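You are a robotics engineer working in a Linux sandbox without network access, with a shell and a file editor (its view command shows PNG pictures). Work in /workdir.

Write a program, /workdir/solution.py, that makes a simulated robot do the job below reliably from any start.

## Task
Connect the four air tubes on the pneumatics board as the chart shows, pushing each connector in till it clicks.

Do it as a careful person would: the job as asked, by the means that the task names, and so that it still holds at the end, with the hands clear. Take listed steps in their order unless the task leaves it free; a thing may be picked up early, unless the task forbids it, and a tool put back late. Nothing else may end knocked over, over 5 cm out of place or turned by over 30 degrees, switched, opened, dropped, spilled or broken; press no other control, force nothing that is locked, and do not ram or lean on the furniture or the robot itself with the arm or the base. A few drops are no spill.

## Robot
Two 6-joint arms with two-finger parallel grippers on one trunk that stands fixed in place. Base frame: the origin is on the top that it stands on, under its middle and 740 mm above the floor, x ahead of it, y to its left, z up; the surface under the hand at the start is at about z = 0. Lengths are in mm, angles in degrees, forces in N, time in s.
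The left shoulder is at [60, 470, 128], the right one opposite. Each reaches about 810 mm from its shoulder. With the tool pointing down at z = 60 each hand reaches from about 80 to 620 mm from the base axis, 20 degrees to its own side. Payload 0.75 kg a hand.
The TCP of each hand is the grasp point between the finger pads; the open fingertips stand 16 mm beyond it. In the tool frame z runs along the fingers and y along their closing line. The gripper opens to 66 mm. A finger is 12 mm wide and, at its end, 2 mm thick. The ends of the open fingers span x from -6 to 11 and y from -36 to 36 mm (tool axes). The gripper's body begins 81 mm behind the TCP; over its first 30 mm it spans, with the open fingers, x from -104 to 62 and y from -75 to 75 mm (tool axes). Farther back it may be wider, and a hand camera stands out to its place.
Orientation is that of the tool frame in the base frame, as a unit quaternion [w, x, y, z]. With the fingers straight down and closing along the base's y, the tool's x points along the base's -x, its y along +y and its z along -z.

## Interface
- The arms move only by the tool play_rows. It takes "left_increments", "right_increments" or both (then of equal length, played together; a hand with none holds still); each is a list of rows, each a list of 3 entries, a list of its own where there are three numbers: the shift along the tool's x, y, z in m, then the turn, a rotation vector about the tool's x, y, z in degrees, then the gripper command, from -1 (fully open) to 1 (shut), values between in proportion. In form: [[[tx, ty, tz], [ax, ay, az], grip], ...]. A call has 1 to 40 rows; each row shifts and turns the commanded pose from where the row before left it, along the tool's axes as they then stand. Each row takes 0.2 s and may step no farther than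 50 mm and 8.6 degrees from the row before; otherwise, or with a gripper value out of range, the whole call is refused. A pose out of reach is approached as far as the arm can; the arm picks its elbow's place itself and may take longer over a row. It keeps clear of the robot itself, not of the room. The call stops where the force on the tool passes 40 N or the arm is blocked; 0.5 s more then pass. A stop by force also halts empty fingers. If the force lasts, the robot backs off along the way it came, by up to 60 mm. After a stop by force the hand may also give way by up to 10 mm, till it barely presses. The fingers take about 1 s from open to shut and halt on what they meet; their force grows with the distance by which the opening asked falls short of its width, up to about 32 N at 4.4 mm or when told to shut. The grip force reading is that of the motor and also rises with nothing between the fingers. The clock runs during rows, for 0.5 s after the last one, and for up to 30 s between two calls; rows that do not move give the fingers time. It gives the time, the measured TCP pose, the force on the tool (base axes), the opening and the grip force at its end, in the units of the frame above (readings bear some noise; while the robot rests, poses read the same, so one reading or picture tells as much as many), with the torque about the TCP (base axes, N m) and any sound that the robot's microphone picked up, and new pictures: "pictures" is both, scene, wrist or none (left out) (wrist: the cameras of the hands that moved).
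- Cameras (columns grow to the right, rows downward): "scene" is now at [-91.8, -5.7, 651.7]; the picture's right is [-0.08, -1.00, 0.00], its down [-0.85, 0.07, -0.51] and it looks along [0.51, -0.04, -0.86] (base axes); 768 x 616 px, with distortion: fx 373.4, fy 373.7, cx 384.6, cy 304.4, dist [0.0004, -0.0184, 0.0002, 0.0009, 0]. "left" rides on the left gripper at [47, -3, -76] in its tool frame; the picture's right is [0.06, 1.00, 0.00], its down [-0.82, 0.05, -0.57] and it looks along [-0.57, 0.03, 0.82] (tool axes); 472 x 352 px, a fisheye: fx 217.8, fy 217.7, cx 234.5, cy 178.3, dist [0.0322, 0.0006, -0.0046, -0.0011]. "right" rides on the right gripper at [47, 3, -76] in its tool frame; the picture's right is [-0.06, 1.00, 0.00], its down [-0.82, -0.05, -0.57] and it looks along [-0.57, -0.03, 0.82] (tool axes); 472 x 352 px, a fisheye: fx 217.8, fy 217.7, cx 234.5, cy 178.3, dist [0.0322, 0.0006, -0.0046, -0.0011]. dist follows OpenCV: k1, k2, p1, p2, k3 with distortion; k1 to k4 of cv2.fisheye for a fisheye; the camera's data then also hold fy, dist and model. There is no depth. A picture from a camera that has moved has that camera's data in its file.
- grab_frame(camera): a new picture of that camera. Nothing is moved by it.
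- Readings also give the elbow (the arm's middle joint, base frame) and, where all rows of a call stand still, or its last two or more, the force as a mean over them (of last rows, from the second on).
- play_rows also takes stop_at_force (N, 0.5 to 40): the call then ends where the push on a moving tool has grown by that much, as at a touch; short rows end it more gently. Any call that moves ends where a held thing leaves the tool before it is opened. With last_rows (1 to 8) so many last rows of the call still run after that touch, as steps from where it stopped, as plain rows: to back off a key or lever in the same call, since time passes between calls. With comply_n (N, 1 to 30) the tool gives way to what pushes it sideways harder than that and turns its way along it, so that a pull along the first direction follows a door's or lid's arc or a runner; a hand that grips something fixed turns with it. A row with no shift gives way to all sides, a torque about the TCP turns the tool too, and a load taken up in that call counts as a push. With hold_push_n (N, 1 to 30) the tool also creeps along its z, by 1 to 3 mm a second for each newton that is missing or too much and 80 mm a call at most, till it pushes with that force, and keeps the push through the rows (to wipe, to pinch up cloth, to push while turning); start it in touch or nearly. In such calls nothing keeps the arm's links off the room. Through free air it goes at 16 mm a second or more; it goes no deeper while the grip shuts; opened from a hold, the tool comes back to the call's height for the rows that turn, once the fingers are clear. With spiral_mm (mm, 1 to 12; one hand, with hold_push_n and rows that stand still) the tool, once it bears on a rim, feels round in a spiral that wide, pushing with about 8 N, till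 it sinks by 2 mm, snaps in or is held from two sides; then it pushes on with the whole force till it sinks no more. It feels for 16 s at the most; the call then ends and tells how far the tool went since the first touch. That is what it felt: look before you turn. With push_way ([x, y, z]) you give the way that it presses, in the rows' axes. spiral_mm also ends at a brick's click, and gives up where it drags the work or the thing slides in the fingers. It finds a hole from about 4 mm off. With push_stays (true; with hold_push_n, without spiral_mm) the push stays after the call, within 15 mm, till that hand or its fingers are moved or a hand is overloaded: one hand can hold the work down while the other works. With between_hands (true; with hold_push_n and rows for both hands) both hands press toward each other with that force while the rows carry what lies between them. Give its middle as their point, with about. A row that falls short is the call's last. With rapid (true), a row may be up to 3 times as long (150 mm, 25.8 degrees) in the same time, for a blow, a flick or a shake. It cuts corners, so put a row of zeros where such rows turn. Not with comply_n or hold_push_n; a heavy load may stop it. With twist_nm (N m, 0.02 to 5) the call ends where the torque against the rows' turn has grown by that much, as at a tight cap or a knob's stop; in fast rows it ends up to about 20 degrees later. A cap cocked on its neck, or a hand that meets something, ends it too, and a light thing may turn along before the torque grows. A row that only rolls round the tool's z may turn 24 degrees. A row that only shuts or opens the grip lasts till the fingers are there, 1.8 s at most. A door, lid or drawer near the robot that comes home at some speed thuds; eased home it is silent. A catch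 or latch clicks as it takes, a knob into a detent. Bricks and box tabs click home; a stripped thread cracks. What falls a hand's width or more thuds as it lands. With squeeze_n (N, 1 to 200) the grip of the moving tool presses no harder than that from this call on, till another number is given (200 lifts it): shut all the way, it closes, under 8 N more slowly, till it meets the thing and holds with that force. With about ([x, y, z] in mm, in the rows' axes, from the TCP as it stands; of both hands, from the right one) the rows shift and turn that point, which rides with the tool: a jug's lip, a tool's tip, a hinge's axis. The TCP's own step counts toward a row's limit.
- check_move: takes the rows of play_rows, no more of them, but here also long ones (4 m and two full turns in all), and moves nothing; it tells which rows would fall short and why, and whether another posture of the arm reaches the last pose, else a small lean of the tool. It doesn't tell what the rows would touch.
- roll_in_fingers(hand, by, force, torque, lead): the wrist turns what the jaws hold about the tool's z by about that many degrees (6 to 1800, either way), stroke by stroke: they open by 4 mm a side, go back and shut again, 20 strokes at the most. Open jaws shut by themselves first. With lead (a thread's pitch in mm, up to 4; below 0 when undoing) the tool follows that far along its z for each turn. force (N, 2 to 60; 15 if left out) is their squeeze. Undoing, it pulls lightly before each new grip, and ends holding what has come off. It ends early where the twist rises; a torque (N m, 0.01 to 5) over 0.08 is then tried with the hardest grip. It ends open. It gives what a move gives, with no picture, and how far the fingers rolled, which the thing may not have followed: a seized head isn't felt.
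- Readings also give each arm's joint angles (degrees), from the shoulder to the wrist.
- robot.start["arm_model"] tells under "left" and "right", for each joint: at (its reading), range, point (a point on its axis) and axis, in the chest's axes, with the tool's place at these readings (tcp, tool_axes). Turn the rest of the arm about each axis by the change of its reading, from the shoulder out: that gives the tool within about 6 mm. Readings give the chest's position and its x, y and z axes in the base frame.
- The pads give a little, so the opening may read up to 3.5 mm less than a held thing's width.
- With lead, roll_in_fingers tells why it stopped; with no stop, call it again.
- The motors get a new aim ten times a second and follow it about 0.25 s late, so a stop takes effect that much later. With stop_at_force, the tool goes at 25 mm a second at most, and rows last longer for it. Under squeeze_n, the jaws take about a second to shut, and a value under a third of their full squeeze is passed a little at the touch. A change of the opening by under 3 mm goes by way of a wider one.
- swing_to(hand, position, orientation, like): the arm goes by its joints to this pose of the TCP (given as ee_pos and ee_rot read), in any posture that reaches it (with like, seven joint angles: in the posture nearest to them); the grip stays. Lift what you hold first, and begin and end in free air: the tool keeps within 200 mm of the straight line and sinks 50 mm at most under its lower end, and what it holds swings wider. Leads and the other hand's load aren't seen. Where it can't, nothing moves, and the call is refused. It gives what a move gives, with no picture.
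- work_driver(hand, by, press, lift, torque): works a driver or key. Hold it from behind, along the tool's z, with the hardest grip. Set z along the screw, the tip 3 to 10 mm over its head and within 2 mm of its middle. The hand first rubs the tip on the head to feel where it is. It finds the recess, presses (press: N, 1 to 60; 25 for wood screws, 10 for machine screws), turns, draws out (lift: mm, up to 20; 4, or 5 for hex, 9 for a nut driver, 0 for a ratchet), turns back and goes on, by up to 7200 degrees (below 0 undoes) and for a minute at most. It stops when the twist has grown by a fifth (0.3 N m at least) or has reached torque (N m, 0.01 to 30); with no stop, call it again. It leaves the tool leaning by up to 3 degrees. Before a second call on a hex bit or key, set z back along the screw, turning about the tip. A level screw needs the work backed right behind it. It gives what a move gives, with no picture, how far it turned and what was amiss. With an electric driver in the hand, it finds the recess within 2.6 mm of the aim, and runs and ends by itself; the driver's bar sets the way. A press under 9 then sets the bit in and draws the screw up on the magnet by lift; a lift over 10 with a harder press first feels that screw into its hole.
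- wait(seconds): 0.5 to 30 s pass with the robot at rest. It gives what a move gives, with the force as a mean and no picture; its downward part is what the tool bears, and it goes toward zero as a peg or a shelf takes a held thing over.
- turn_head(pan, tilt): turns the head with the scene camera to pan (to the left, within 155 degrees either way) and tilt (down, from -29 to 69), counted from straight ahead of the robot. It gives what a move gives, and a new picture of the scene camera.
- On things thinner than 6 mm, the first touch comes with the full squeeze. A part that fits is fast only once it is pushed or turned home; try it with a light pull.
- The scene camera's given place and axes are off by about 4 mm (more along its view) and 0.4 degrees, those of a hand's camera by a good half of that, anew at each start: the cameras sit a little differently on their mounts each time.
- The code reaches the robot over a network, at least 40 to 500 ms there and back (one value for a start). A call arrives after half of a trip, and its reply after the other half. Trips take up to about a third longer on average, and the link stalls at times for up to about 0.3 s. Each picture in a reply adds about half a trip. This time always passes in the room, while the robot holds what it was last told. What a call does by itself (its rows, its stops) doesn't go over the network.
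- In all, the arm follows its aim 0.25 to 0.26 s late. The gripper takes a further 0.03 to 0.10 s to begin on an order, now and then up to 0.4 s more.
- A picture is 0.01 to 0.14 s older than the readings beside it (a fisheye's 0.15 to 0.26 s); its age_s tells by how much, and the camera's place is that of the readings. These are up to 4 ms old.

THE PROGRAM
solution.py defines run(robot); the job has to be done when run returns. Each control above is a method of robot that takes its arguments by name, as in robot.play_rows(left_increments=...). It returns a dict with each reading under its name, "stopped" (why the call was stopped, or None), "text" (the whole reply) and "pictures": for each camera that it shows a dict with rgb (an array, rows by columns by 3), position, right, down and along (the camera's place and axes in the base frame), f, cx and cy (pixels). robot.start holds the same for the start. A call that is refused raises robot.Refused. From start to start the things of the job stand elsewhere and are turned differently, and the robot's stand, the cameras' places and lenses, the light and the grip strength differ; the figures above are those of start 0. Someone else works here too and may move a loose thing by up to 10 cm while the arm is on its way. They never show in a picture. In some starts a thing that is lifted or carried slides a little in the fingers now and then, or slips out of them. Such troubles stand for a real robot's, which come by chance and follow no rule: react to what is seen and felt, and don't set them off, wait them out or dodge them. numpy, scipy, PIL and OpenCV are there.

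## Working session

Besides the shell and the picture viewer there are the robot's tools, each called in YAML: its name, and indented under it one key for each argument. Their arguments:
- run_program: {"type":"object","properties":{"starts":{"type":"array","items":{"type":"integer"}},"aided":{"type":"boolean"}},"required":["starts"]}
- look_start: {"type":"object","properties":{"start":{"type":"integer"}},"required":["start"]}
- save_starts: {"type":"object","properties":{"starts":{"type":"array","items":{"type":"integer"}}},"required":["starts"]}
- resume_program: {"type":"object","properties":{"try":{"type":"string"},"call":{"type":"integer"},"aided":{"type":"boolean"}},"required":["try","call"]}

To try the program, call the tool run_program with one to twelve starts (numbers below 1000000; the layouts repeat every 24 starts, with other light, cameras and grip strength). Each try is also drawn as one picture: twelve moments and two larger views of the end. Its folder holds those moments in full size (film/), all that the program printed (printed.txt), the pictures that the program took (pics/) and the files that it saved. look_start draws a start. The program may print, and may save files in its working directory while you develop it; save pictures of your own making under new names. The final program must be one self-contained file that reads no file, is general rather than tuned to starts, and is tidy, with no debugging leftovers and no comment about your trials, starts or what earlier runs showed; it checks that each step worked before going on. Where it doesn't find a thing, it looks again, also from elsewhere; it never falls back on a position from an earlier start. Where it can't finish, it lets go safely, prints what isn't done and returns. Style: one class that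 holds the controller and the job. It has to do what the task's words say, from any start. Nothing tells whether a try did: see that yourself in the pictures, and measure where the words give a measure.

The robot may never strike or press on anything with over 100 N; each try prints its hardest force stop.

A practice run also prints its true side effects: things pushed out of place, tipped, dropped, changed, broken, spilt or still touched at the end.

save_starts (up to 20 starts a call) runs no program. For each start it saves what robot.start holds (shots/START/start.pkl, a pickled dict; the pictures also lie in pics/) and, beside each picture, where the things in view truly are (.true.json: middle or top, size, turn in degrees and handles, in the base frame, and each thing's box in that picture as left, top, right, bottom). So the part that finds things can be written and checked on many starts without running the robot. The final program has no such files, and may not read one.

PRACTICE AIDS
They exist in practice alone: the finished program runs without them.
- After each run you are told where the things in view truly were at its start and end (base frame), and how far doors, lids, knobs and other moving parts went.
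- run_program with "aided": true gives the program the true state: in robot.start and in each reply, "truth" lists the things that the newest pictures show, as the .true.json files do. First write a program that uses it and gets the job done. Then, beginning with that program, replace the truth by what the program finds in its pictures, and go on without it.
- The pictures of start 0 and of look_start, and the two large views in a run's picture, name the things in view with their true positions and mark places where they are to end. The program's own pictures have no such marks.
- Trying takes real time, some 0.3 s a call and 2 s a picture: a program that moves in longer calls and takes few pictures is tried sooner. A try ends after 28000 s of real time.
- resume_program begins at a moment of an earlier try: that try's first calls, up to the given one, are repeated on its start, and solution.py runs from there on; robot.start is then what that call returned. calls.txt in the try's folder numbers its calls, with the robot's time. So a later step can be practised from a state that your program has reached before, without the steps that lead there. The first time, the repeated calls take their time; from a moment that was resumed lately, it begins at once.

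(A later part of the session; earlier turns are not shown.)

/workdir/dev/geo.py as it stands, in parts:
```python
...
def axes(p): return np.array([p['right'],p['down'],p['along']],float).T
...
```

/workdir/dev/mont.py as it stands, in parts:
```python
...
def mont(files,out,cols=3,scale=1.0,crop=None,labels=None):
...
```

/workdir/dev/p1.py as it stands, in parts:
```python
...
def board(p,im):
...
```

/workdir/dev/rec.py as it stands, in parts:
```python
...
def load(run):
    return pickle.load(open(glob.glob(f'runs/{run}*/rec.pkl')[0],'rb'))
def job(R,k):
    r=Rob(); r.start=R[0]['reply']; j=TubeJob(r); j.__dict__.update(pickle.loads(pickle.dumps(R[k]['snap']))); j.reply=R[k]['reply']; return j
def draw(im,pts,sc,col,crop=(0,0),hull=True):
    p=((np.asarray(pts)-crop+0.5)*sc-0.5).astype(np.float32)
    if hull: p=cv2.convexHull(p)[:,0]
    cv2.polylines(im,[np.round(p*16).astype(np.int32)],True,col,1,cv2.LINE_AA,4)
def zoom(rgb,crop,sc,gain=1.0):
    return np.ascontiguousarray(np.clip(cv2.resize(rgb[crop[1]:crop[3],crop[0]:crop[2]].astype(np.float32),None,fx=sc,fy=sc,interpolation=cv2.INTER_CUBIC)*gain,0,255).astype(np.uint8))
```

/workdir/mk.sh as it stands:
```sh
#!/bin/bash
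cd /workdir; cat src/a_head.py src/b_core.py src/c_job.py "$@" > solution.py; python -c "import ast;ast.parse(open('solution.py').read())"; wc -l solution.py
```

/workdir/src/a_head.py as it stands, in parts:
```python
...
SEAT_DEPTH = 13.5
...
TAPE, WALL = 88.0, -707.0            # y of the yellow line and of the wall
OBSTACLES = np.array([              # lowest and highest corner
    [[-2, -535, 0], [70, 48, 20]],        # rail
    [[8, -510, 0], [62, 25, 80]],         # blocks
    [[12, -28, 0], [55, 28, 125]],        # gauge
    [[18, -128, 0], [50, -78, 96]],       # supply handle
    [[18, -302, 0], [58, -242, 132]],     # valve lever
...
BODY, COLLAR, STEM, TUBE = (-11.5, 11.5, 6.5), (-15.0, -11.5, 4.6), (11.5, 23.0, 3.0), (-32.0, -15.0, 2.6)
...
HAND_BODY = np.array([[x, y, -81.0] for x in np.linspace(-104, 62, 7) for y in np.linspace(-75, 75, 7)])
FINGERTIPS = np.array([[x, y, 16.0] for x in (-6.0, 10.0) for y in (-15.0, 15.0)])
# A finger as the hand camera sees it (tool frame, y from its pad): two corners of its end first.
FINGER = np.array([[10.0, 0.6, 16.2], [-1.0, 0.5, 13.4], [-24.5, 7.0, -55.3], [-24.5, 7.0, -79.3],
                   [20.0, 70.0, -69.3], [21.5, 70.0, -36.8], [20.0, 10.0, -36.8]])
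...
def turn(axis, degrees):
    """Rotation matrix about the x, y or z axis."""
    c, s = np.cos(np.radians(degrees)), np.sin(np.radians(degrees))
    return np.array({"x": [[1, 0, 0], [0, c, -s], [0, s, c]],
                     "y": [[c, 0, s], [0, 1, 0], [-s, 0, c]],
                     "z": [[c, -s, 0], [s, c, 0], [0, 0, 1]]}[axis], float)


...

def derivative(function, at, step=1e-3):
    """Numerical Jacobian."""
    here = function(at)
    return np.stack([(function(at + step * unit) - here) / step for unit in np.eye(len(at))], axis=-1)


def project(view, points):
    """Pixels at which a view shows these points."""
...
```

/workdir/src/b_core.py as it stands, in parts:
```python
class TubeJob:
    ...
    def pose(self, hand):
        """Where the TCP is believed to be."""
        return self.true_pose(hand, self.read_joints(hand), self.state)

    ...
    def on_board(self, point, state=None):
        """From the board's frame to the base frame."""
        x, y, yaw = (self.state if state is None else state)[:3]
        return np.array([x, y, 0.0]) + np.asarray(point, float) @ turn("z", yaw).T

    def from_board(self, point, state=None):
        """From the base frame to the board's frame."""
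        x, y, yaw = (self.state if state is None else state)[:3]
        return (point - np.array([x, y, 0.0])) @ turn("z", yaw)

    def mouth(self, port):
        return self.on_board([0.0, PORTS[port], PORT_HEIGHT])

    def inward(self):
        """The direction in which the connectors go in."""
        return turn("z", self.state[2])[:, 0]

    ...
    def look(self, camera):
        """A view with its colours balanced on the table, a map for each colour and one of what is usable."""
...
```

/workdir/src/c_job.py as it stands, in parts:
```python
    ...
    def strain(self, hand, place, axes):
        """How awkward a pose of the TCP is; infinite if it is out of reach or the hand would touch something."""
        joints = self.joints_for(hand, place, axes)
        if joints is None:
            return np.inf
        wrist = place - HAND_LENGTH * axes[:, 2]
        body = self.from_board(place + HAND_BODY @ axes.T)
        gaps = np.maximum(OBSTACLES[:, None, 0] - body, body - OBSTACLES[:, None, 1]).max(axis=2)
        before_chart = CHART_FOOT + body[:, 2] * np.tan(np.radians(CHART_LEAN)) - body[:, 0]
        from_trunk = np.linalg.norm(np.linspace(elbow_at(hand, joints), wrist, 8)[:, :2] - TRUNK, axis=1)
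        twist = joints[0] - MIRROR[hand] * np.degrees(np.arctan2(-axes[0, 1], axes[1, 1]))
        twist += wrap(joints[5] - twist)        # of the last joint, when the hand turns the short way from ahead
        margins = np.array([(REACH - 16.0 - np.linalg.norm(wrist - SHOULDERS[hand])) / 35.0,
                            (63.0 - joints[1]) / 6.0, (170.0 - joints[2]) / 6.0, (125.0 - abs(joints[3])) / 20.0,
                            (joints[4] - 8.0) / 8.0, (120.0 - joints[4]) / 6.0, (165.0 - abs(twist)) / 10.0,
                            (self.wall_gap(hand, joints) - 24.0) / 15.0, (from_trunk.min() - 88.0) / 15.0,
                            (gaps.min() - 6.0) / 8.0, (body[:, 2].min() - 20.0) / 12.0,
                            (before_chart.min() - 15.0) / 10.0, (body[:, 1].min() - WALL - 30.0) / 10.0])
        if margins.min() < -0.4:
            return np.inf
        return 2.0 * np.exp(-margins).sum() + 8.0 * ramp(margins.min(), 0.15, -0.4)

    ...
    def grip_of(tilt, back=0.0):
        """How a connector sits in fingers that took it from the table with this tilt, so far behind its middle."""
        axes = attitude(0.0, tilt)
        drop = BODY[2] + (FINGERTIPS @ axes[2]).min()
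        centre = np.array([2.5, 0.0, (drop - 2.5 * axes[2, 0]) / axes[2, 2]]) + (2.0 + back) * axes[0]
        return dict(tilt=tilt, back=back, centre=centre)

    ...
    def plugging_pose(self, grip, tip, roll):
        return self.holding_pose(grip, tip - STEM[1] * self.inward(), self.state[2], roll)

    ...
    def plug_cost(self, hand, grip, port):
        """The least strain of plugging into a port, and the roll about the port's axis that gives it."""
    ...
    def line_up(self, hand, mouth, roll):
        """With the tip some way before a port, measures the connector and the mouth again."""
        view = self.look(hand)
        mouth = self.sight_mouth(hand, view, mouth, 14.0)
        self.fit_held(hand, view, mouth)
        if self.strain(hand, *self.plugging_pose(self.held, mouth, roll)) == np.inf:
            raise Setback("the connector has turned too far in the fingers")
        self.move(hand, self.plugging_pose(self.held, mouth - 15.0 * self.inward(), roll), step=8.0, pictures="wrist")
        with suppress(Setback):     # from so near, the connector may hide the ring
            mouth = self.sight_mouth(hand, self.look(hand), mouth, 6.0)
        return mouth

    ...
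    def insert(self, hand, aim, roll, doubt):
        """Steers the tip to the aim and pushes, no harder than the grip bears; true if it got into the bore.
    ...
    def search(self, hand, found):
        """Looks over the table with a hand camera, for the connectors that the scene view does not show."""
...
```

```bash
cd /workdir && ls shots/18 shots/18/pics; python - <<'E'
import json,glob
f=glob.glob('shots/18/pics/*scene*.true.json')[0]
T=json.load(open(f))
T=T['things'] if isinstance(T,dict) else T
for t in T: print({k:v for k,v in t.items() if k!='box'})
E
cat dev/rec.py; cat dev/mont.py; sed -n 160,200p runs/036_start1026/calls.txt | tr '\n' ';'
```

```text
shots/18:
pics
start.pkl

shots/18/pics:
000_left.json
000_left.png
000_left.true.json
000_right.json
000_right.png
000_right.true.json
000_scene.json
000_scene.png
000_scene.true.json
{'name': 'yellow air tube', 'centre': [282.0, -160.0, 8.0], 'corners': [[226.0, -133.0, 8.0], [228.0, -186.0, 15.0], [363.0, -187.0, 7.0], [361.0, -133.0, 7.0]], 'top_z': 17.0}
{'name': 'yellow connector', 'centre': [383.0, -132.0, 7.0], 'size': [13.0, 13.0, 38.0], 'yaw': -87.0, 'tilt': 90, 'foot_top_z': [0.0, 13.0]}
{'name': 'yellow connector', 'centre': [385.0, -186.0, 7.0], 'size': [13.0, 13.0, 38.0], 'yaw': -87.0, 'tilt': 90, 'foot_top_z': [0.0, 13.0]}
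{'name': 'blue air tube', 'centre': [204.0, -3.0, 3.0], 'corners': [[142.0, -17.0, 2.0], [170.0, -55.0, 2.0], [287.0, 18.0, 7.0], [258.0, 63.0, 7.0]], 'top_z': 7.0}
{'name': 'blue connector', 'centre': [276.0, 75.0, 7.0], 'size': [13.0, 13.0, 38.0], 'yaw': -57.0, 'tilt': 90, 'foot_top_z': [0.0, 13.0]}
{'name': 'blue connector', 'centre': [305.0, 30.0, 7.0], 'size': [13.0, 13.0, 38.0], 'yaw': -57.0, 'tilt': 90, 'foot_top_z': [0.0, 13.0]}
{'name': 'black air tube', 'centre': [187.0, -179.0, 3.0], 'corners': [[123.0, -171.0, 2.0], [247.0, -240.0, 7.0], [271.0, -192.0, 7.0], [144.0, -133.0, 2.0]], 'top_z': 7.0}
{'name': 'black connector', 'centre': [291.0, -202.0, 7.0], 'size': [13.0, 13.0, 38.0], 'yaw': -117.0, 'tilt': 90, 'foot_top_z': [0.0, 13.0]}
{'name': 'black connector', 'centre': [266.0, -250.0, 7.0], 'size': [13.0, 13.0, 38.0], 'yaw': -117.0, 'tilt': 90, 'foot_top_z': [0.0, 13.0]}
{'name': 'red air tube', 'centre': [191.0, -95.0, 3.0], 'corners': [[129.0, -105.0, 2.0], [265.0, -138.0, 7.0], [276.0, -85.0, 7.0], [136.0, -62.0, 2.0]], 'top_z': 7.0}
{'name': 'red connector', 'centre': [297.0, -89.0, 7.0], 'size': [13.0, 13.0, 38.0], 'yaw': -101.0, 'tilt': 90, 'foot_top_z': [0.0, 13.0]}
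{'name': 'red connector', 'centre': [287.0, -142.0, 7.0], 'size': [13.0, 13.0, 38.0], 'yaw': -101.0, 'tilt': 90, 'foot_top_z': [0.0, 13.0]}
{'name': 'seal plate', 'centre': [220.0, 446.0, 12.0], 'size': [30.0, 48.0, 4.0], 'yaw': -90.0, 'tilt': 0, 'foot_top_z': [10.0, 15.0]}
{'name': 'seal plate', 'centre': [220.0, 508.0, 12.0], 'size': [30.0, 48.0, 4.0], 'yaw': -90.0, 'tilt': 0, 'foot_top_z': [10.0, 15.0]}
{'name': 'solenoid coil', 'centre': [269.0, 352.0, 14.0], 'size': [28.0, 36.0, 27.0], 'yaw': -90.0, 'tilt': 0, 'foot_top_z': [0.0, 27.0]}
{'name': 'solenoid coil', 'centre': [341.0, 352.0, 14.0], 'size': [28.0, 36.0, 27.0], 'yaw': -90.0, 'tilt': 0, 'foot_top_z': [0.0, 27.0]}
import sys; sys.path.insert(0,'dev')
from t1 import *
from mont import mont
def load(run):
    return pickle.load(open(glob.glob(f'runs/{run}*/rec.pkl')[0],'rb'))
def job(R,k):
    r=Rob(); r.start=R[0]['reply']; j=TubeJob(r); j.__dict__.update(pickle.loads(pickle.dumps(R[k]['snap']))); j.reply=R[k]['reply']; return j
def draw(im,pts,sc,col,crop=(0,0),hull=True):
    p=((np.asarray(pts)-crop+0.5)*sc-0.5).astype(np.float32)
    if hull: p=cv2.convexHull(p)[:,0]
    cv2.polylines(im,[np.round(p*16).astype(np.int32)],True,col,1,cv2.LINE_AA,4)
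def zoom(rgb,crop,sc,gain=1.0):
    return np.ascontiguousarray(np.clip(cv2.resize(rgb[crop[1]:crop[3],crop[0]:crop[2]].astype(np.float32),None,fx=sc,fy=sc,interpolation=cv2.INTER_CUBIC)*gain,0,255).astype(np.uint8))
import sys, cv2, numpy as np
def mont(files,out,cols=3,scale=1.0,crop=None,labels=None):
    ims=[]
    for i,f in enumerate(files):
        im=cv2.imread(f) if isinstance(f,str) else np.ascontiguousarray(f[...,::-1])
        if crop: im=im[crop[1]:crop[3],crop[0]:crop[2]]
        im=cv2.resize(im,None,fx=scale,fy=scale,interpolation=cv2.INTER_CUBIC if scale>=1 else cv2.INTER_AREA)
        lab=labels[i] if labels else (f.split('/')[-1][:-4] if isinstance(f,str) else str(i))
        cv2.putText(im,lab,(3,14),0,0.5,(0,255,255),1); ims.append(im)
    h=max(i.shape[0] for i in ims); w=max(i.shape[1] for i in ims); rows=-(-len(ims)//cols)
    W=np.zeros((rows*h,cols*w,3),np.uint8)
    for k,im in enumerate(ims): W[k//cols*h:k//cols*h+im.shape[0],k%cols*w:k%cols*w+im.shape[1]]=im
    cv2.imwrite(out,W)
if __name__=='__main__':
    run=sys.argv[1]; cols=int(sys.argv[2]); sc=float(sys.argv[3])
    import glob
    fs=[]
    for a in sys.argv[4:]:
        n,c=a.split(':') if ':' in a else (a,'[lr]')
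        fs+=sorted(glob.glob(f'runs/{run}*/pics/{int(n):03d}_{c}*.png'))
    mont(fs,'v/m.png',cols,sc)
160 243.0 s play_rows;161 243.8 s play_rows;162 244.6 s play_rows;163 245.4 s play_rows;164 246.3 s play_rows;165 247.1 s play_rows;166 247.8 s play_rows;167 248.6 s play_rows;168 249.4 s play_rows;169 250.4 s play_rows;170 251.2 s play_rows;171 251.9 s play_rows;172 252.7 s play_rows;173 253.5 s play_rows;174 254.9 s play_rows;175 255.7 s play_rows;176 256.6 s play_rows;177 257.6 s play_rows;178 258.6 s play_rows;179 259.6 s play_rows;180 260.6 s play_rows;181 261.6 s play_rows;182 262.6 s play_rows;183 264.9 s play_rows;184 266.3 s play_rows;185 268.2 s play_rows;186 269.8 s play_rows;187 271.2 s play_rows;188 272.6 s play_rows;189 273.6 s play_rows;190 274.6 s play_rows;191 275.7 s play_rows;192 276.9 s play_rows;193 277.9 s play_rows;194 278.9 s play_rows;195 279.9 s play_rows;196 280.9 s play_rows;197 282.3 s play_rows;198 284.1 s play_rows;199 285.1 s play_rows;200 285.9 s play_rows;
```

```bash
cd /workdir && python - <<'E'
import cv2, numpy as np
ims=[cv2.imread(f'runs/036_start1026/pics/{n}.png') for n in ('179_left','185_left','186_left','214_left')]
ims=[cv2.resize(i,None,fx=1.5,fy=1.5,interpolation=cv2.INTER_CUBIC) for i in ims]
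cv2.imwrite('v/g1026.png',np.vstack([np.hstack(ims[:2]),np.hstack(ims[2:])]))
E
cat runs/036_start1026/pics/214_left.json; cat runs/036_start1026/pics/186_left.json
```

```text
{"position": [355.9, 98.2, 136.7], "right": [-0.0985, 0.9942, -0.0423], "down": [0.8352, 0.1057, 0.5397], "along": [0.5411, 0.0177, -0.8408], "f": 217.8, "cx": 234.5, "cy": 178.3, "fy": 217.7, "dist": [0.0322, 0.0006, -0.0046, -0.0011], "model": "fisheye", "age_s": 0.188}{"position": [330.8, 95.9, 136.6], "right": [-0.105, 0.9935, -0.0436], "down": [0.8321, 0.1118, 0.5431], "along": [0.5445, 0.0207, -0.8385], "f": 217.8, "cx": 234.5, "cy": 178.3, "fy": 217.7, "dist": [0.0322, 0.0006, -0.0046, -0.0011], "model": "fisheye", "age_s": 0.197}
```

View /workdir/v/g1026.png

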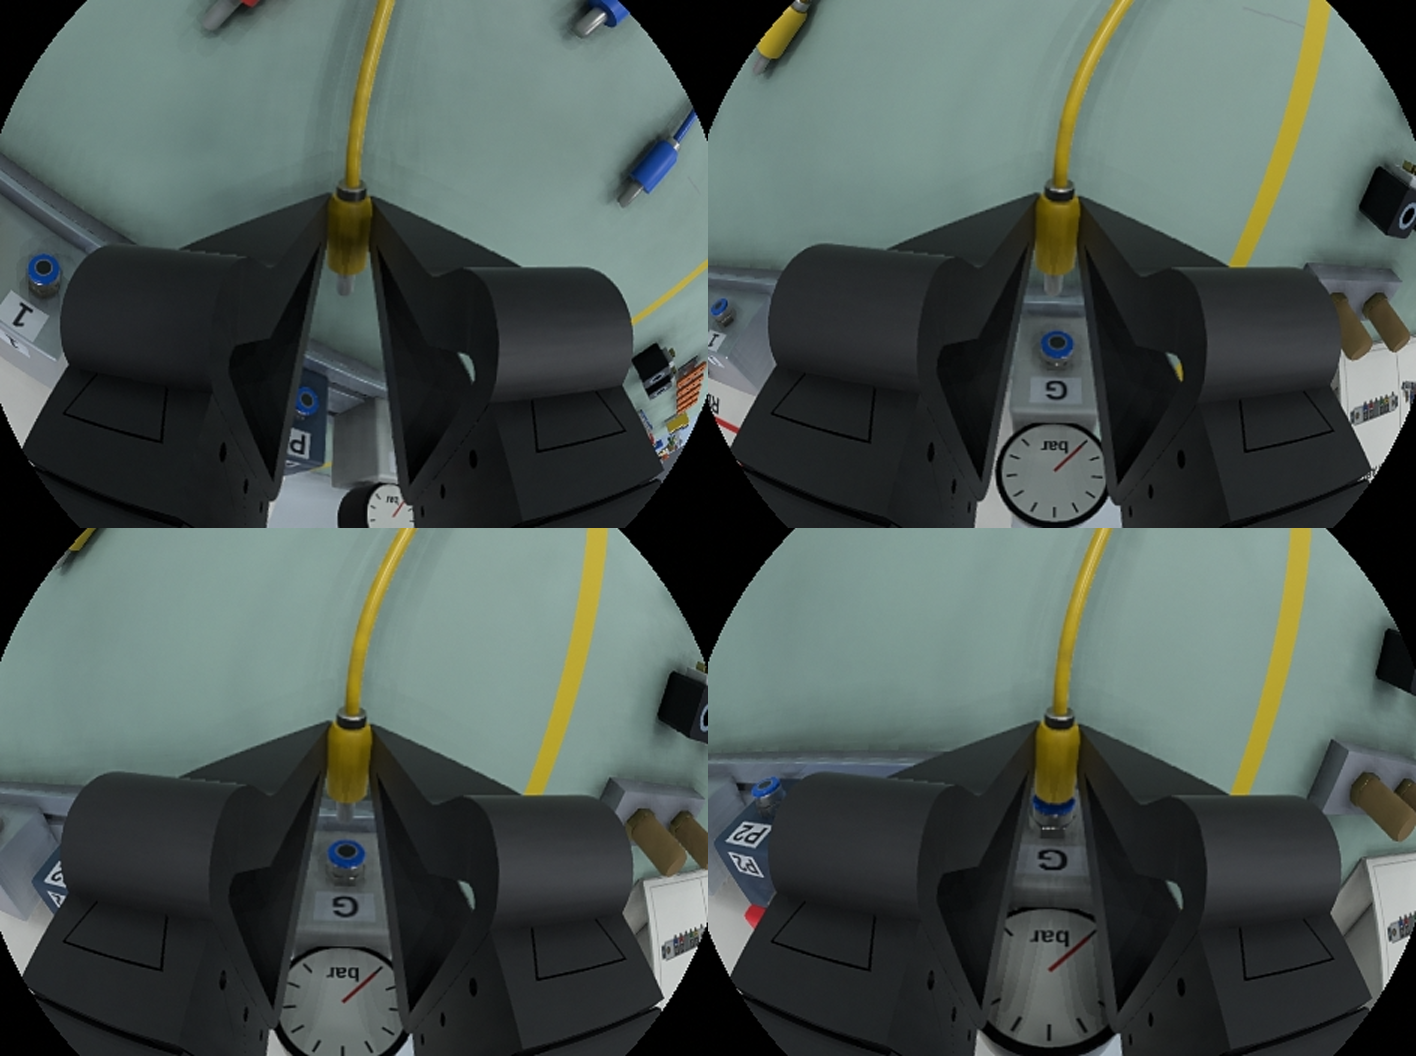

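```bash
cd /workdir && python - <<'E'
import glob,re,collections
C=collections.Counter(); low=[]
for f in sorted(glob.glob('runs/03[0-5]_*/out.txt')+glob.glob('runs/02[5-9]_*/out.txt')):
    L=open(f).read().split('\n'); cur=None; ht=None
    for l in L:
        m=re.search(r'PLAN (\w+) .* cost ([\d.]+) (\w+) (left|right) (-?[\d.]+) (TUBE)? ?(ASIDE)?',l)
        if m: cur=(m[3],m[4],float(m[5]),bool(m[7])); ht=None
        m=re.search(r'held .* tilt (-?\d+)->(-?\d+)',l)
        if m: ht=int(m[2])
        if 'insert roll' in l and cur:
            C[(cur[2])]+=1
            if ht is not None and ht<13: low.append((f[5:-8],cur,ht,l[:60].strip()))
print(C)
for x in low: print(x)
E
```

```text
Counter({30.0: 246, 22.0: 44, 14.0: 30, 38.0: 13, 6.0: 10, -5.0: 4, -15.0: 3})
('027_start48', ('G', 'left', 14.0, False), 11, '222.6   insert roll 0.0 True True -6.0(7) -3.9(7)[0.2,-0.5]')
('027_start52', ('B', 'right', 14.0, False), 12, '293.7   insert roll 10.0 True False -6.1(7) -5.2(6) -4.0(9)')
('027_start66', ('G', 'left', 6.0, False), 3, '248.6   insert roll 0.0 True True -6.5(8) -4.6(7) -3.7(9)[-')
('027_start66', ('P1', 'left', 30.0, False), 12, '407.6   insert roll 0.0 True False -6.0(8) -4.3(9)[0.4,-0.9')
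('030_start61', ('G', 'left', 6.0, False), 1, '212.1   insert roll 0.0 False False -6.4(9) -5.6(10) -4.2(9')
('030_start61', ('G', 'left', 6.0, False), 0, '239.6   insert roll 0.0 True True -6.9(9) -4.8(10) -3.3(7)[')
('030_start61', ('A', 'right', 14.0, False), 9, '448.6   insert roll 10.0 True True -6.2(8) -4.4(8) -3.4(8)[')
('030_start76', ('A', 'right', 14.0, False), 10, '471.5   insert roll 10.0 False False -6.4(7) -6.0(8) -6.0(8')
('030_start76', ('A', 'right', 14.0, False), 10, '509.0   insert roll 10.0 True True -6.6(8) -4.6(6) -2.3(7)[')
('031_start55', ('A', 'right', -5.0, False), -3, '735.2   insert roll 10.0 True True -6.7(7)[0.6,-1.0] -5.9(3')
('031_start71', ('G', 'left', 14.0, False), 8, '244.9   insert roll 0.0 False False -6.9(8) -4.7(6)[0.2,-0.')
('031_start71', ('G', 'left', 14.0, False), 6, '271.9   insert roll 0.0 True True -6.9(5) -3.9(2) -3.5(8)[-')
('031_start71', ('A', 'right', 14.0, False), 11, '413.1   insert roll 10.0 True True -6.7(8) -2.8(2) -2.2(9)[')
('031_start83', ('G', 'left', 14.0, False), 12, '232.6   insert roll 0.0 True True -6.8(6) -6.0(7) -3.9(7)[-')
('031_start83', ('A', 'right', 14.0, False), 8, '374.4   insert roll 10.0 False False -4.8(6) -4.5(9)[0.2,-1')
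('031_start83', ('A', 'right', 14.0, False), 5, '404.1   insert roll 10.0 True False -5.6(7) -4.6(8) -1.5(5)')
('032_start101', ('A', 'right', 14.0, False), 9, '504.0   insert roll 10.0 False False -5.4(7) -4.6(8) -3.7(9')
('032_start101', ('A', 'right', 14.0, False), 4, '534.2   insert roll 10.0 True False -6.5(8) -4.8(8) -3.9(7)')
('032_start104', ('A', 'right', 6.0, False), 0, '330.0   insert roll 10.0 False False -5.8(5) -5.4(7) -3.1(8')
('032_start104', ('A', 'right', 6.0, False), -5, '357.8   insert roll 10.0 True False -5.4(10) -4.4(8) -2.9(8')
('032_start105', ('A', 'right', 14.0, False), 6, '337.7   insert roll 10.0 False False -5.3(8) -4.7(7) -3.1(1')
('032_start105', ('A', 'right', 14.0, False), 4, '369.8   insert roll 10.0 True False -6.5(8) -4.1(8) -2.8(8)')
('033_start108', ('A', 'right', -5.0, False), -7, '488.9   insert roll 10.0 True True -6.4(6) -5.1(7) -3.7(8)')
('033_start111', ('A', 'right', 14.0, False), 10, '508.0   insert roll 10.0 False False -7.0(8) -5.4(8) -4.9(8')
('033_start111', ('A', 'right', 14.0, False), 4, '544.6   insert roll 10.0 True False -6.9(8) -5.3(8) -3.6(8)')
('033_start115', ('A', 'right', 14.0, False), 4, '329.2   insert roll 10.0 False False -5.0(8) -3.6(10) -2.8(')
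('033_start115', ('A', 'right', 14.0, False), 0, '357.7   insert roll 10.0 True False -6.3(9) -4.2(9) -3.1(10')
('033_start116', ('A', 'right', 14.0, False), 8, '298.7   insert roll 10.0 False False -5.8(8) -5.5(11)[-0.5,')
('033_start118', ('A', 'right', -15.0, False), -8, '368.2   insert roll 0.0 False False -6.5(8) -5.1(8) -3.3(7)')
('033_start118', ('A', 'right', -15.0, False), -4, '392.6   insert roll 0.0 False False -5.1(6) -4.2(4) -3.0(7)')
('033_start118', ('A', 'right', -15.0, False), 3, '425.4   insert roll 0.0 True False -6.8(7) -5.5(6) -4.5(7)[')
('033_start124', ('A', 'right', 14.0, False), 7, '75.1   insert roll 10.0 False False -6.3(8) -5.1(7) -3.5(8')
('033_start124', ('A', 'right', 14.0, False), 5, '101.6   insert roll 10.0 True False -6.8(7) -4.9(8) -4.0(8)')
('033_start124', ('B', 'right', 6.0, False), 3, '298.4   insert roll 10.0 True False -6.9(8) -6.4(8) -3.9(8)')
('034_start127', ('A', 'right', -5.0, False), -6, '652.6   insert roll 10.0 True True -6.4(8) -4.7(7) -2.6(4)')
('034_start131', ('A', 'right', 14.0, False), 8, '346.4   insert roll 10.0 False False -6.1(8) -4.7(8) -3.5(8')
('034_start131', ('A', 'right', 14.0, False), 6, '374.0   insert roll 10.0 True False -6.8(7) -5.0(7) -3.4(8)')
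('034_start133', ('G', 'left', 6.0, False), 2, '219.8   insert roll 0.0 False False -6.8(7) -6.3(8) -5.4(10')
('034_start133', ('G', 'left', 6.0, False), 2, '245.4   insert roll 0.0 True True -6.2(9) -5.7(10) -4.5(10)')
('034_start136', ('4', 'right', 22.0, False), -5, '462.7   insert roll 0.0 False False -6.2(5) -5.8(8) -3.6(7)')
('034_start136', ('B', 'right', 6.0, False), 3, '641.0   insert roll 0.0 True True -5.8(8) -4.7(8) -2.3(8)[-')
('034_start137', ('2', 'right', 14.0, False), 12, '503.6   insert roll 10.0 True True -5.7(7) -4.3(8) -2.9(8)[')
('034_start138', ('G', 'left', 6.0, False), 1, '296.2   insert roll 0.0 True True -6.4(8) -5.1(8) -3.4(9)[0')
('034_start143', ('A', 'right', 14.0, False), 12, '420.3   insert roll 10.0 False False -7.0(7) -6.2(10) -6.1(')
('034_start143', ('A', 'right', 14.0, False), 11, '456.2   insert roll 10.0 True True -6.4(9) -4.4(9)[-0.1,0.0')
('034_start143', ('B', 'right', -5.0, False), -11, '695.6   insert roll 0.0 True False -6.1(10) -4.4(10)[0.4,0.')
```

```bash
cd /workdir && cat dev/t1.py | head -30; ls runs/*/rec.pkl | wc -l; ls runs/*/rec.pkl | tail -30 | tr '\n' ' '
```

```text
import sys,pickle,json,glob,time,numpy as np
src=open('src/a_head.py').read()+open('src/b_core.py').read()+open('src/c_job.py').read(); exec(src)
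np.set_printoptions(suppress=True,linewidth=200,precision=2)
class Rob: pass
def truth(T,colour,flip=True):
    out=[]; T=T['things'] if isinstance(T,dict) else T
    for t in T:
        if t['name']==colour+' connector':
            t=dict(t); t['yaw']=t['yaw']-180 if flip and abs(wrap(t['yaw']+90))>120 else t['yaw']; a=turn('z',t['yaw']+90)[:,0]; out.append((np.array(t['centre'])-4*a,t['yaw']+90))
    return out
if __name__=='__main__':
  E=[]
  for s in range(24):
    r=Rob(); r.start=pickle.load(open(f'shots/{s}/start.pkl','rb')); j=TubeJob(r); t0=time.time()
    v=j.look('scene'); ok=j.find_board(v); t1=time.time(); ch=j.read_chart(v); t2=time.time()
    T=json.load(open(glob.glob(f'shots/{s}/pics/*scene.true.json')[0])); o=''
    for c in COLOURS:
        F=j.find_connectors(v,c); o+=' | '+c[:3]
        for f in F:
            d,tc,ty=min((np.linalg.norm((f['centre']-x)[:2]),tuple(x),y) for x,y in truth(T,c))
            o+=' %.2f'%f['score']+('(%d,%d)'%(d,wrap(f['yaw']-ty)) if d>19 or abs(wrap(f['yaw']-ty))>8 else '')
            if d<19: E.append([*(f['centre']-tc)[:2],wrap(f['yaw']-ty)])
    print(s,ok,''.join(c[:3:2] for c in j.wiring.values()),'%.1f %.1f %.1f'%(t1-t0,t2-t1,time.time()-t2),o)
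  E=np.array(E); print(len(E),E.mean(0),E.std(0),abs(E).max(0))
68
runs/031_start51/rec.pkl runs/031_start55/rec.pkl runs/031_start62/rec.pkl runs/031_start65/rec.pkl runs/031_start71/rec.pkl runs/031_start83/rec.pkl runs/032_start101/rec.pkl runs/032_start102/rec.pkl runs/032_start104/rec.pkl runs/032_start105/rec.pkl runs/032_start97/rec.pkl runs/032_start98/rec.pkl runs/033_start108/rec.pkl runs/033_start111/rec.pkl runs/033_start115/rec.pkl runs/033_start116/rec.pkl runs/033_start117/rec.pkl runs/033_start118/rec.pkl runs/033_start120/rec.pkl runs/033_start124/rec.pkl runs/034_start123/rec.pkl runs/034_start127/rec.pkl runs/034_start130/rec.pkl runs/034_start131/rec.pkl runs/034_start133/rec.pkl runs/034_start134/rec.pkl runs/034_start136/rec.pkl runs/034_start137/rec.pkl runs/034_start138/rec.pkl runs/034_start143/rec.pkl 
```

```bash
cd /workdir && cat > dev/g1.py <<'E'
import sys; sys.path.insert(0,'dev')
from rec import *
# gauge face: find the dial (bright disc) in calibrated views and triangulate it in the board frame
rays=[]
ims=[]
for run in ('034_start133','034_start138','031_start71','031_start83'):
    R=load(run)
    for k,r in enumerate(R):
        if r['camera']!='left' or r['tag'] not in('line_up','insert','plug'): continue
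        j=job(R,k)
        if j.held is None or j.held['port']!='G': continue
        v=j.look('left'); im=zoom(v['rgb'],(135,150,335,352),2.3,1.2)
        for x,col in ((12,(255,0,0)),(20,(0,255,0))):
            a=np.linspace(0,2*np.pi,40); P=j.on_board(np.stack([0*a+x,25*np.cos(a),100+25*np.sin(a)],1))
            draw(im,project(v,P),2.3,col,(135,150),False)
        a=np.linspace(0,2*np.pi,20); P=j.on_board(np.stack([0*a,6.8*np.cos(a),42+6.8*np.sin(a)],1)); draw(im,project(v,P),2.3,(255,255,0),(135,150),False)
        ims.append(im); print(run,k,r['tag'],j.from_board(v['origin']),j.held['tilt'])
mont(ims[:12],'v/m.png',4,0.8)
E
python dev/g1.py
```

```text
034_start133 30 line_up [-113.85   -2.96  127.52] 3.8429713788285405
034_start133 31 line_up [-93.93  -1.62 129.76] 1.9887159269364236
034_start133 32 plug [-82.29  -2.86 128.68] 1.9887159269364236
034_start133 33 line_up [-114.05   -1.32  129.81] 1.9887159269364236
034_start133 34 line_up [-98.44  -1.33 138.12] 1.8499562144602815
034_start138 33 line_up [-112.29   -4.02  126.08] 4.583098470112082
034_start138 34 line_up [-87.93  -2.2  126.88] 0.8341339638296392
031_start71 34 line_up [-121.83   -4.27  121.85] 11.406033270141235
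031_start71 35 line_up [-99.03  -8.02 127.52] 7.800647939339671
031_start71 36 plug [-86.25  -7.06 126.12] 7.800647939339671
031_start71 37 line_up [-118.55   -6.94  124.83] 7.800647939339671
031_start71 38 line_up [-101.19   -5.51  134.15] 6.167556294684726
031_start83 28 line_up [-126.19   -4.48  114.54] 13.491822127061935
031_start83 29 line_up [-105.05   -5.37  117.91] 11.661965202374065
```

View /workdir/v/m.png

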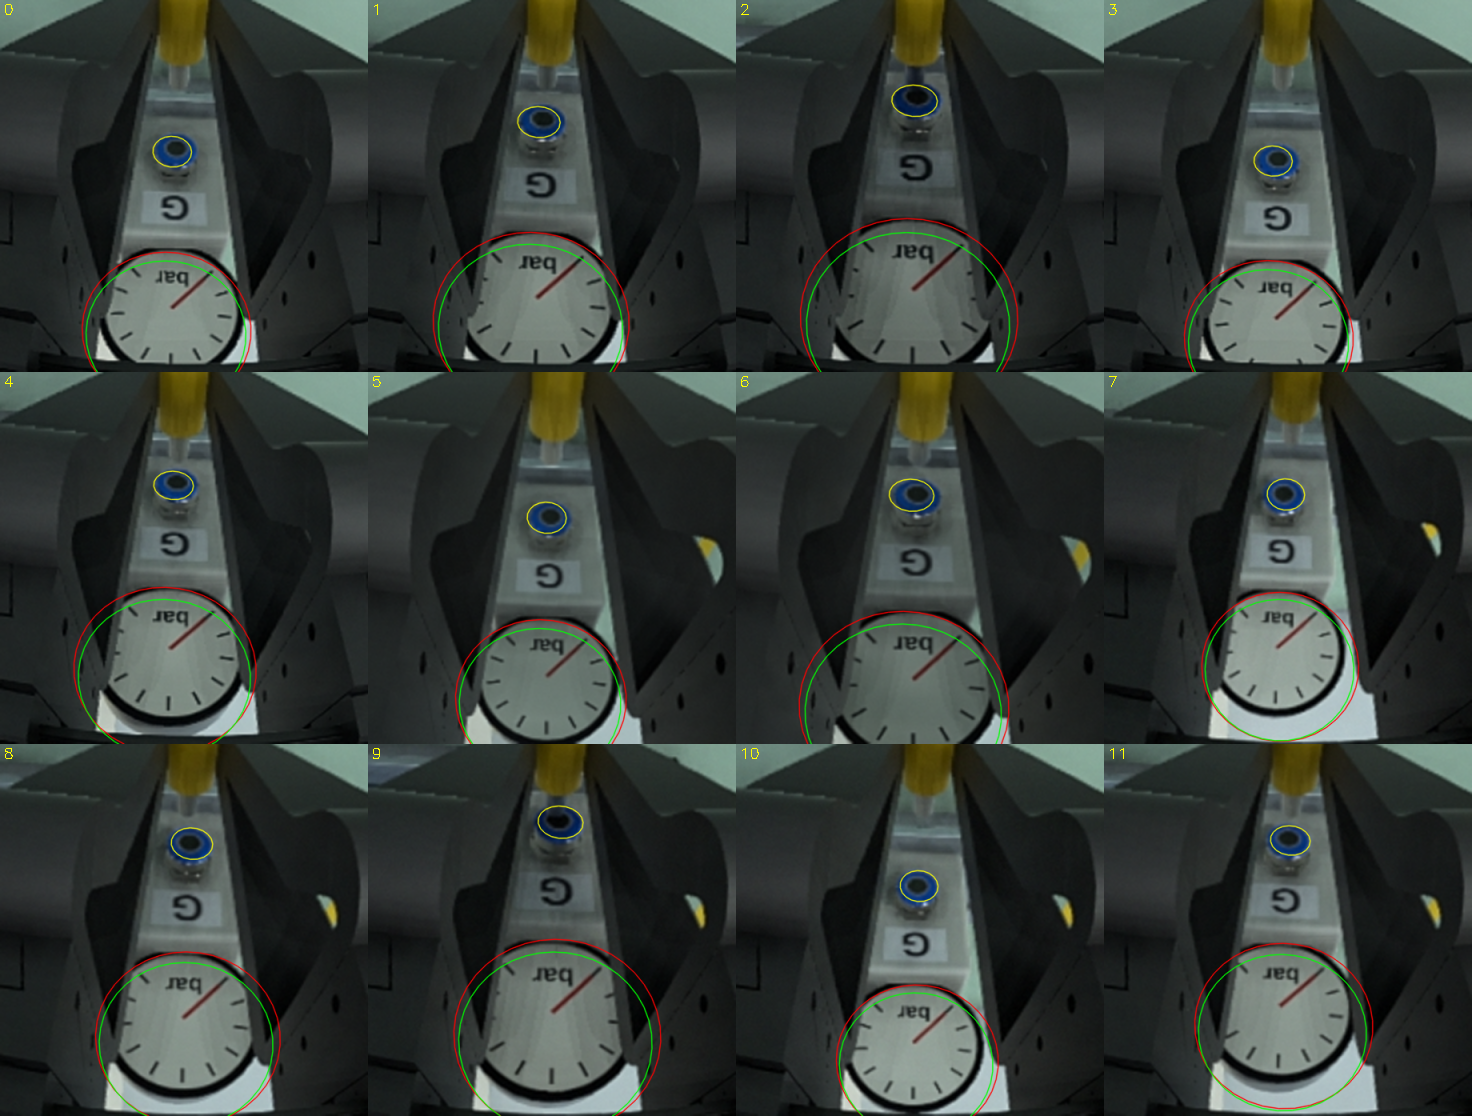

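```bash
cd /workdir && cp -r src src_bak_036 && cat > dev/g2.py <<'E'
import sys; sys.path.insert(0,'dev')
from rec import *
for run in ('034_start133','034_start143'):
    R=load(run); k=[i for i,r in enumerate(R) if r['camera']=='scene'][2]; j=job(R,k); print(run,j.state[:3])
    for hand,ports in (('left',('G','P1','P2')),('right',('P2','1','4','2','A','B'))):
        for p in ports: print('  ',hand[0],p.ljust(2),' '.join('%3d:%5.1f'%(t,j.plug_cost(hand,j.grip_of(t),p)[0]) for t in (38,30,22,14,10,6,3,0,-5,-15,-25)))
E
python dev/g2.py > /tmp/before.txt
python - <<'E'
import re
p='src/a_head.py'; s=open(p).read()
s=s.replace('''FINGERTIPS = np.array([[x, y, 16.0] for x in (-6.0, 10.0) for y in (-15.0, 15.0)])
''','''FINGERTIPS = np.array([[x, y, 16.0] for x in (-6.0, 10.0) for y in (-15.0, 15.0)])
FINGER_FRONTS = np.array([[x, y, z] for x, z in ((-15.0, -28.0), (-24.5, -55.0), (-24.5, -68.0)) for y in (-13.0, 13.0)])
''')
open(p,'w').write(s)
p='src/c_job.py'; s=open(p).read()
s=s.replace('''        body = self.from_board(place + HAND_BODY @ axes.T)
        gaps = np.maximum(OBSTACLES[:, None, 0] - body, body - OBSTACLES[:, None, 1]).max(axis=2)
''','''        body, fingers = (self.from_board(place + part @ axes.T) for part in (HAND_BODY, FINGER_FRONTS))
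''')
s=s.replace('''                            (gaps.min() - 6.0) / 8.0, (body[:, 2].min() - 20.0) / 12.0,
                            (before_chart''','''                            (clearance(body) - 6.0) / 8.0, (clearance(fingers) - 4.0) / 2.5,
                            (body[:, 2].min() - 20.0) / 12.0,
                            (before_chart''')
open(p,'w').write(s)
p='src/a_head.py'; s=open(p).read()
s=s.replace('''def derivative(function''','''def clearance(points):
    """The least room between these points of the board's frame and the things on the board."""
    return np.maximum(OBSTACLES[:, None, 0] - points, points - OBSTACLES[:, None, 1]).max(axis=2).min()


def derivative(function''')
open(p,'w').write(s)
E
python dev/g2.py > /tmp/after.txt; paste -d'\n' /tmp/before.txt /tmp/after.txt
```

```text
034_start133 [423.78 104.42  -0.22]
034_start133 [423.78 104.42  -0.22]
   l G   38:  0.1  30:  0.3  22:  0.4  14:  0.6  10:  0.8   6:  1.4   3:  1.7   0:  2.1  -5:  inf -15:  inf -25:  inf
   l G   38:  0.1  30:  0.3  22:  0.4  14:  0.6  10:  1.1   6:  9.2   3:  inf   0:  inf  -5:  inf -15:  inf -25:  inf
   l P1  38:  0.5  30:  0.8  22:  1.0  14:  1.5  10:  1.9   6:  2.9   3:  3.4   0:  5.7  -5:  inf -15:  inf -25:  inf
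   l P1  38:  0.5  30:  0.8  22:  1.0  14:  1.6  10:  2.2   6:  3.7   3:  7.5   0:  inf  -5:  inf -15:  inf -25:  inf
   l P2  38:  2.7  30:  2.9  22:  3.9  14:  8.5  10:  7.9   6:  8.2   3:  7.4   0: 10.6  -5:  inf -15:  inf -25:  inf
   l P2  38:  2.7  30:  2.9  22:  3.9  14:  8.6  10:  8.1   6:  9.1   3: 10.2   0:  inf  -5:  inf -15:  inf -25:  inf
   r P2  38:  0.7  30:  0.9  22:  1.1  14:  1.1  10:  1.2   6:  1.3   3:  1.5   0:  1.7  -5:  2.2 -15: 11.5 -25:  inf
   r P2  38:  0.7  30:  0.9  22:  1.1  14:  1.2  10:  1.5   6:  2.2   3:  5.6   0:  inf  -5:  inf -15:  inf -25:  inf
   r 1   38:  0.2  30:  0.2  22:  0.6  14:  0.8  10:  1.0   6:  1.4   3:  1.8   0:  2.5  -5:  inf -15:  inf -25:  inf
   r 1   38:  0.2  30:  0.2  22:  0.6  14:  0.9  10:  1.3   6:  2.3   3:  6.0   0:  inf  -5:  inf -15:  inf -25:  inf
   r 4   38:  0.2  30:  0.2  22:  0.6  14:  1.0  10:  1.4   6:  2.2   3:  4.4   0: 10.4  -5:  inf -15:  inf -25:  inf
   r 4   38:  0.2  30:  0.2  22:  0.6  14:  1.1  10:  1.7   6:  3.1   3:  7.0   0:  inf  -5:  inf -15:  inf -25:  inf
   r 2   38:  0.2  30:  0.2  22:  0.6  14:  0.9  10:  1.1   6:  1.4   3:  1.6   0:  1.8  -5:  9.4 -15:  inf -25:  inf
   r 2   38:  0.2  30:  0.2  22:  0.6  14:  0.9  10:  1.4   6:  2.3   3:  5.8   0:  inf  -5:  inf -15:  inf -25:  inf
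   r A   38:  0.4  30:  0.3  22:  0.5  14:  0.4  10:  0.4   6:  0.4   3:  0.4   0:  0.4  -5:  0.5 -15:  2.2 -25:  inf
   r A   38:  0.4  30:  0.3  22:  0.5  14:  0.4  10:  0.6   6:  1.2   3:  4.5   0:  inf  -5:  inf -15:  inf -25:  inf
   r B   38:  1.1  30:  0.8  22:  0.4  14:  0.2  10:  0.1   6:  0.1   3:  0.1   0:  0.1  -5:  0.1 -15:  0.9 -25:  inf
   r B   38:  1.1  30:  0.8  22:  0.4  14:  0.2  10:  0.3   6:  0.9   3:  4.2   0:  inf  -5:  inf -15:  inf -25:  inf
034_start143 [421.15 103.94   0.22]
034_start143 [421.15 103.94   0.22]
   l G   38:  0.1  30:  0.3  22:  0.4  14:  0.6  10:  0.8   6:  1.4   3:  1.7   0:  2.1  -5:  inf -15:  inf -25:  inf
   l G   38:  0.1  30:  0.3  22:  0.4  14:  0.6  10:  1.1   6:  9.2   3:  inf   0:  inf  -5:  inf -15:  inf -25:  inf
   l P1  38:  0.6  30:  0.8  22:  1.0  14:  1.5  10:  1.9   6:  2.8   3:  3.4   0:  5.3  -5:  inf -15:  inf -25:  inf
   l P1  38:  0.6  30:  0.8  22:  1.0  14:  1.6  10:  2.2   6:  3.7   3:  7.5   0:  inf  -5:  inf -15:  inf -25:  inf
   l P2  38:  2.8  30:  2.9  22:  3.9  14:  8.5  10:  7.9   6:  8.2   3:  7.1   0: 10.2  -5:  inf -15:  inf -25:  inf
   l P2  38:  2.8  30:  2.9  22:  3.9  14:  8.6  10:  8.1   6:  9.0   3: 10.2   0:  inf  -5:  inf -15:  inf -25:  inf
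   r P2  38:  0.7  30:  0.9  22:  1.0  14:  1.1  10:  1.2   6:  1.3   3:  1.4   0:  1.6  -5:  2.2 -15: 11.2 -25:  inf
   r P2  38:  0.7  30:  0.9  22:  1.0  14:  1.2  10:  1.5   6:  2.2   3:  5.6   0:  inf  -5:  inf -15:  inf -25:  inf
   r 1   38:  0.2  30:  0.2  22:  0.6  14:  0.8  10:  1.0   6:  1.4   3:  1.8   0:  2.4  -5:  inf -15:  inf -25:  inf
   r 1   38:  0.2  30:  0.2  22:  0.6  14:  0.9  10:  1.3   6:  2.2   3:  5.9   0:  inf  -5:  inf -15:  inf -25:  inf
   r 4   38:  0.2  30:  0.2  22:  0.6  14:  1.0  10:  1.4   6:  2.2   3:  4.4   0: 10.4  -5:  inf -15:  inf -25:  inf
   r 4   38:  0.2  30:  0.2  22:  0.6  14:  1.1  10:  1.7   6:  3.1   3:  7.0   0:  inf  -5:  inf -15:  inf -25:  inf
   r 2   38:  0.2  30:  0.2  22:  0.6  14:  0.8  10:  1.1   6:  1.4   3:  1.6   0:  1.8  -5:  9.4 -15:  inf -25:  inf
   r 2   38:  0.2  30:  0.2  22:  0.6  14:  0.9  10:  1.4   6:  2.3   3:  5.8   0:  inf  -5:  inf -15:  inf -25:  inf
   r A   38:  0.3  30:  0.2  22:  0.4  14:  0.3  10:  0.3   6:  0.3   3:  0.3   0:  0.4  -5:  0.5 -15:  2.2 -25:  inf
   r A   38:  0.3  30:  0.2  22:  0.4  14:  0.4  10:  0.6   6:  1.2   3:  4.5   0:  inf  -5:  inf -15:  inf -25:  inf
   r B   38:  0.8  30:  0.5  22:  0.3  14:  0.1  10:  0.1   6:  0.1   3:  0.1   0:  0.1  -5:  0.1 -15:  0.9 -25:  inf
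   r B   38:  0.8  30:  0.5  22:  0.3  14:  0.2  10:  0.3   6:  0.9   3:  4.2   0:  inf  -5:  inf -15:  inf -25:  inf
```

```bash
cd /workdir && python - <<'E'
p='src/a_head.py'; s=open(p).read()
old=s[s.index('FINGER_FRONTS ='):]; old=old[:old.index('\n')+1]
s=s.replace(old,'FINGER_FRONTS = np.array([[-24.5, y, z] for y in (-13.0, 13.0) for z in (-55.0, -68.0)])\n')
open(p,'w').write(s)
p='src/c_job.py'; s=open(p).read()
s=s.replace('''                            (clearance(body) - 6.0) / 8.0, (clearance(fingers) - 4.0) / 2.5,
                            (body[:, 2].min() - 20.0) / 12.0,
                            (before_chart.min() - 15.0) / 10.0, (body[:, 1].min() - WALL - 30.0) / 10.0])
''','''                            (clearance(body) - 6.0) / 8.0, (clearance(fingers) - 4.0) / 2.5,
                            (body[:, 2].min() - 20.0) / 12.0, (before_chart.min() - 15.0) / 10.0,
                            (body[:, 1].min() - WALL - 30.0) / 10.0])
''')
s=s.replace('''        if self.strain(hand, *self.plugging_pose(self.held, mouth, roll)) == np.inf:
''','''        if self.strain(hand, *self.plugging_pose(self.held, mouth + SEAT_DEPTH * self.inward(), roll)) == np.inf:
''')
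open(p,'w').write(s)
E
python dev/g2.py | head -10; diff -r src_bak_036 src
cat > dev/g3.py <<'E'
import sys; sys.path.insert(0,'dev')
from rec import *
# how often would the stricter check before a push refuse, in the recorded states?
n=0
for f in sorted(glob.glob('runs/03[2-4]_*/rec.pkl')):
    R=pickle.load(open(f,'rb'))
    for k,r in enumerate(R):
        if r['tag']=='line_up' and k and R[k-1]['tag']=='line_up':
            j=job(R,k); h=r['camera']; p=j.held['port']; n+=1
            rel=turn('z',-j.state[2])@j.pose(h)[1]; roll=10*round(np.degrees(np.arcsin(rel[2,1]))/10)
            a,b=(j.strain(h,*j.plugging_pose(j.held,j.mouth(p)+d*j.inward(),roll)) for d in (0,SEAT_DEPTH))
            if b>8: print(f[5:-8],k,h,p,'roll',roll,'tilt %.0f'%j.held['tilt'],'%.1f %.1f'%(a,b))
print(n)
E
python dev/g3.py
```

```text
034_start133 [423.78 104.42  -0.22]
   l G   38:  0.1  30:  0.3  22:  0.4  14:  0.6  10:  1.1   6:  9.2   3:  inf   0:  inf  -5:  inf -15:  inf -25:  inf
   l P1  38:  0.5  30:  0.8  22:  1.0  14:  1.5  10:  1.9   6:  2.9   3:  3.5   0:  5.8  -5:  inf -15:  inf -25:  inf
   l P2  38:  2.7  30:  2.9  22:  3.9  14:  8.5  10:  7.9   6:  8.3   3:  7.7   0: 11.1  -5:  inf -15:  inf -25:  inf
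   r P2  38:  0.7  30:  0.9  22:  1.1  14:  1.1  10:  1.2   6:  1.4   3:  1.5   0:  1.8  -5:  2.4 -15: 13.0 -25:  inf
   r 1   38:  0.2  30:  0.2  22:  0.6  14:  0.8  10:  1.0   6:  1.4   3:  1.8   0:  2.5  -5:  inf -15:  inf -25:  inf
   r 4   38:  0.2  30:  0.2  22:  0.6  14:  1.0  10:  1.4   6:  2.5   3:  5.3   0:  inf  -5:  inf -15:  inf -25:  inf
   r 2   38:  0.2  30:  0.2  22:  0.6  14:  0.9  10:  1.1   6:  1.5   3:  1.7   0:  1.8  -5:  9.4 -15:  inf -25:  inf
   r A   38:  0.4  30:  0.3  22:  0.5  14:  0.4  10:  0.4   6:  0.4   3:  0.4   0:  0.4  -5:  0.5 -15:  2.2 -25:  inf
   r B   38:  1.1  30:  0.8  22:  0.4  14:  0.2  10:  0.1   6:  0.1   3:  0.1   0:  0.1  -5:  0.1 -15:  0.9 -25:  inf
diff -r src_bak_036/a_head.py src/a_head.py
62a63
> FINGER_FRONTS = np.array([[-24.5, y, z] for y in (-13.0, 13.0) for z in (-55.0, -68.0)])
140a142,146
> 
> 
> def clearance(points):
>     """The least room between these points of the board's frame and the things on the board."""
>     return np.maximum(OBSTACLES[:, None, 0] - points, points - OBSTACLES[:, None, 1]).max(axis=2).min()
diff -r src_bak_036/c_job.py src/c_job.py
10,11c10
<         body = self.from_board(place + HAND_BODY @ axes.T)
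<         gaps = np.maximum(OBSTACLES[:, None, 0] - body, body - OBSTACLES[:, None, 1]).max(axis=2)
---
>         body, fingers = (self.from_board(place + part @ axes.T) for part in (HAND_BODY, FINGER_FRONTS))
20,21c19,21
<                             (gaps.min() - 6.0) / 8.0, (body[:, 2].min() - 20.0) / 12.0,
<                             (before_chart.min() - 15.0) / 10.0, (body[:, 1].min() - WALL - 30.0) / 10.0])
---
>                             (clearance(body) - 6.0) / 8.0, (clearance(fingers) - 4.0) / 2.5,
>                             (body[:, 2].min() - 20.0) / 12.0, (before_chart.min() - 15.0) / 10.0,
>                             (body[:, 1].min() - WALL - 30.0) / 10.0])
446c446
<         if self.strain(hand, *self.plugging_pose(self.held, mouth, roll)) == np.inf:
---
>         if self.strain(hand, *self.plugging_pose(self.held, mouth + SEAT_DEPTH * self.inward(), roll)) == np.inf:
034_start133 31 left G roll 0 tilt 2 1.5 inf
034_start133 34 left G roll 0 tilt 2 1.5 inf
034_start138 34 left G roll 0 tilt 1 1.7 inf
221
```

```bash
cd /workdir && cp solution.py solution_036.py.bak && ./mk.sh && md5sum solution.py && awk 'length>120' solution.py | wc -l && python -m pyflakes solution.py 2>&1 | head -3
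```

```text
1434 solution.py
7e7256c8990b14c21a1fa735c6adf3f7  solution.py
0
python3.13: No module named pyflakes
```

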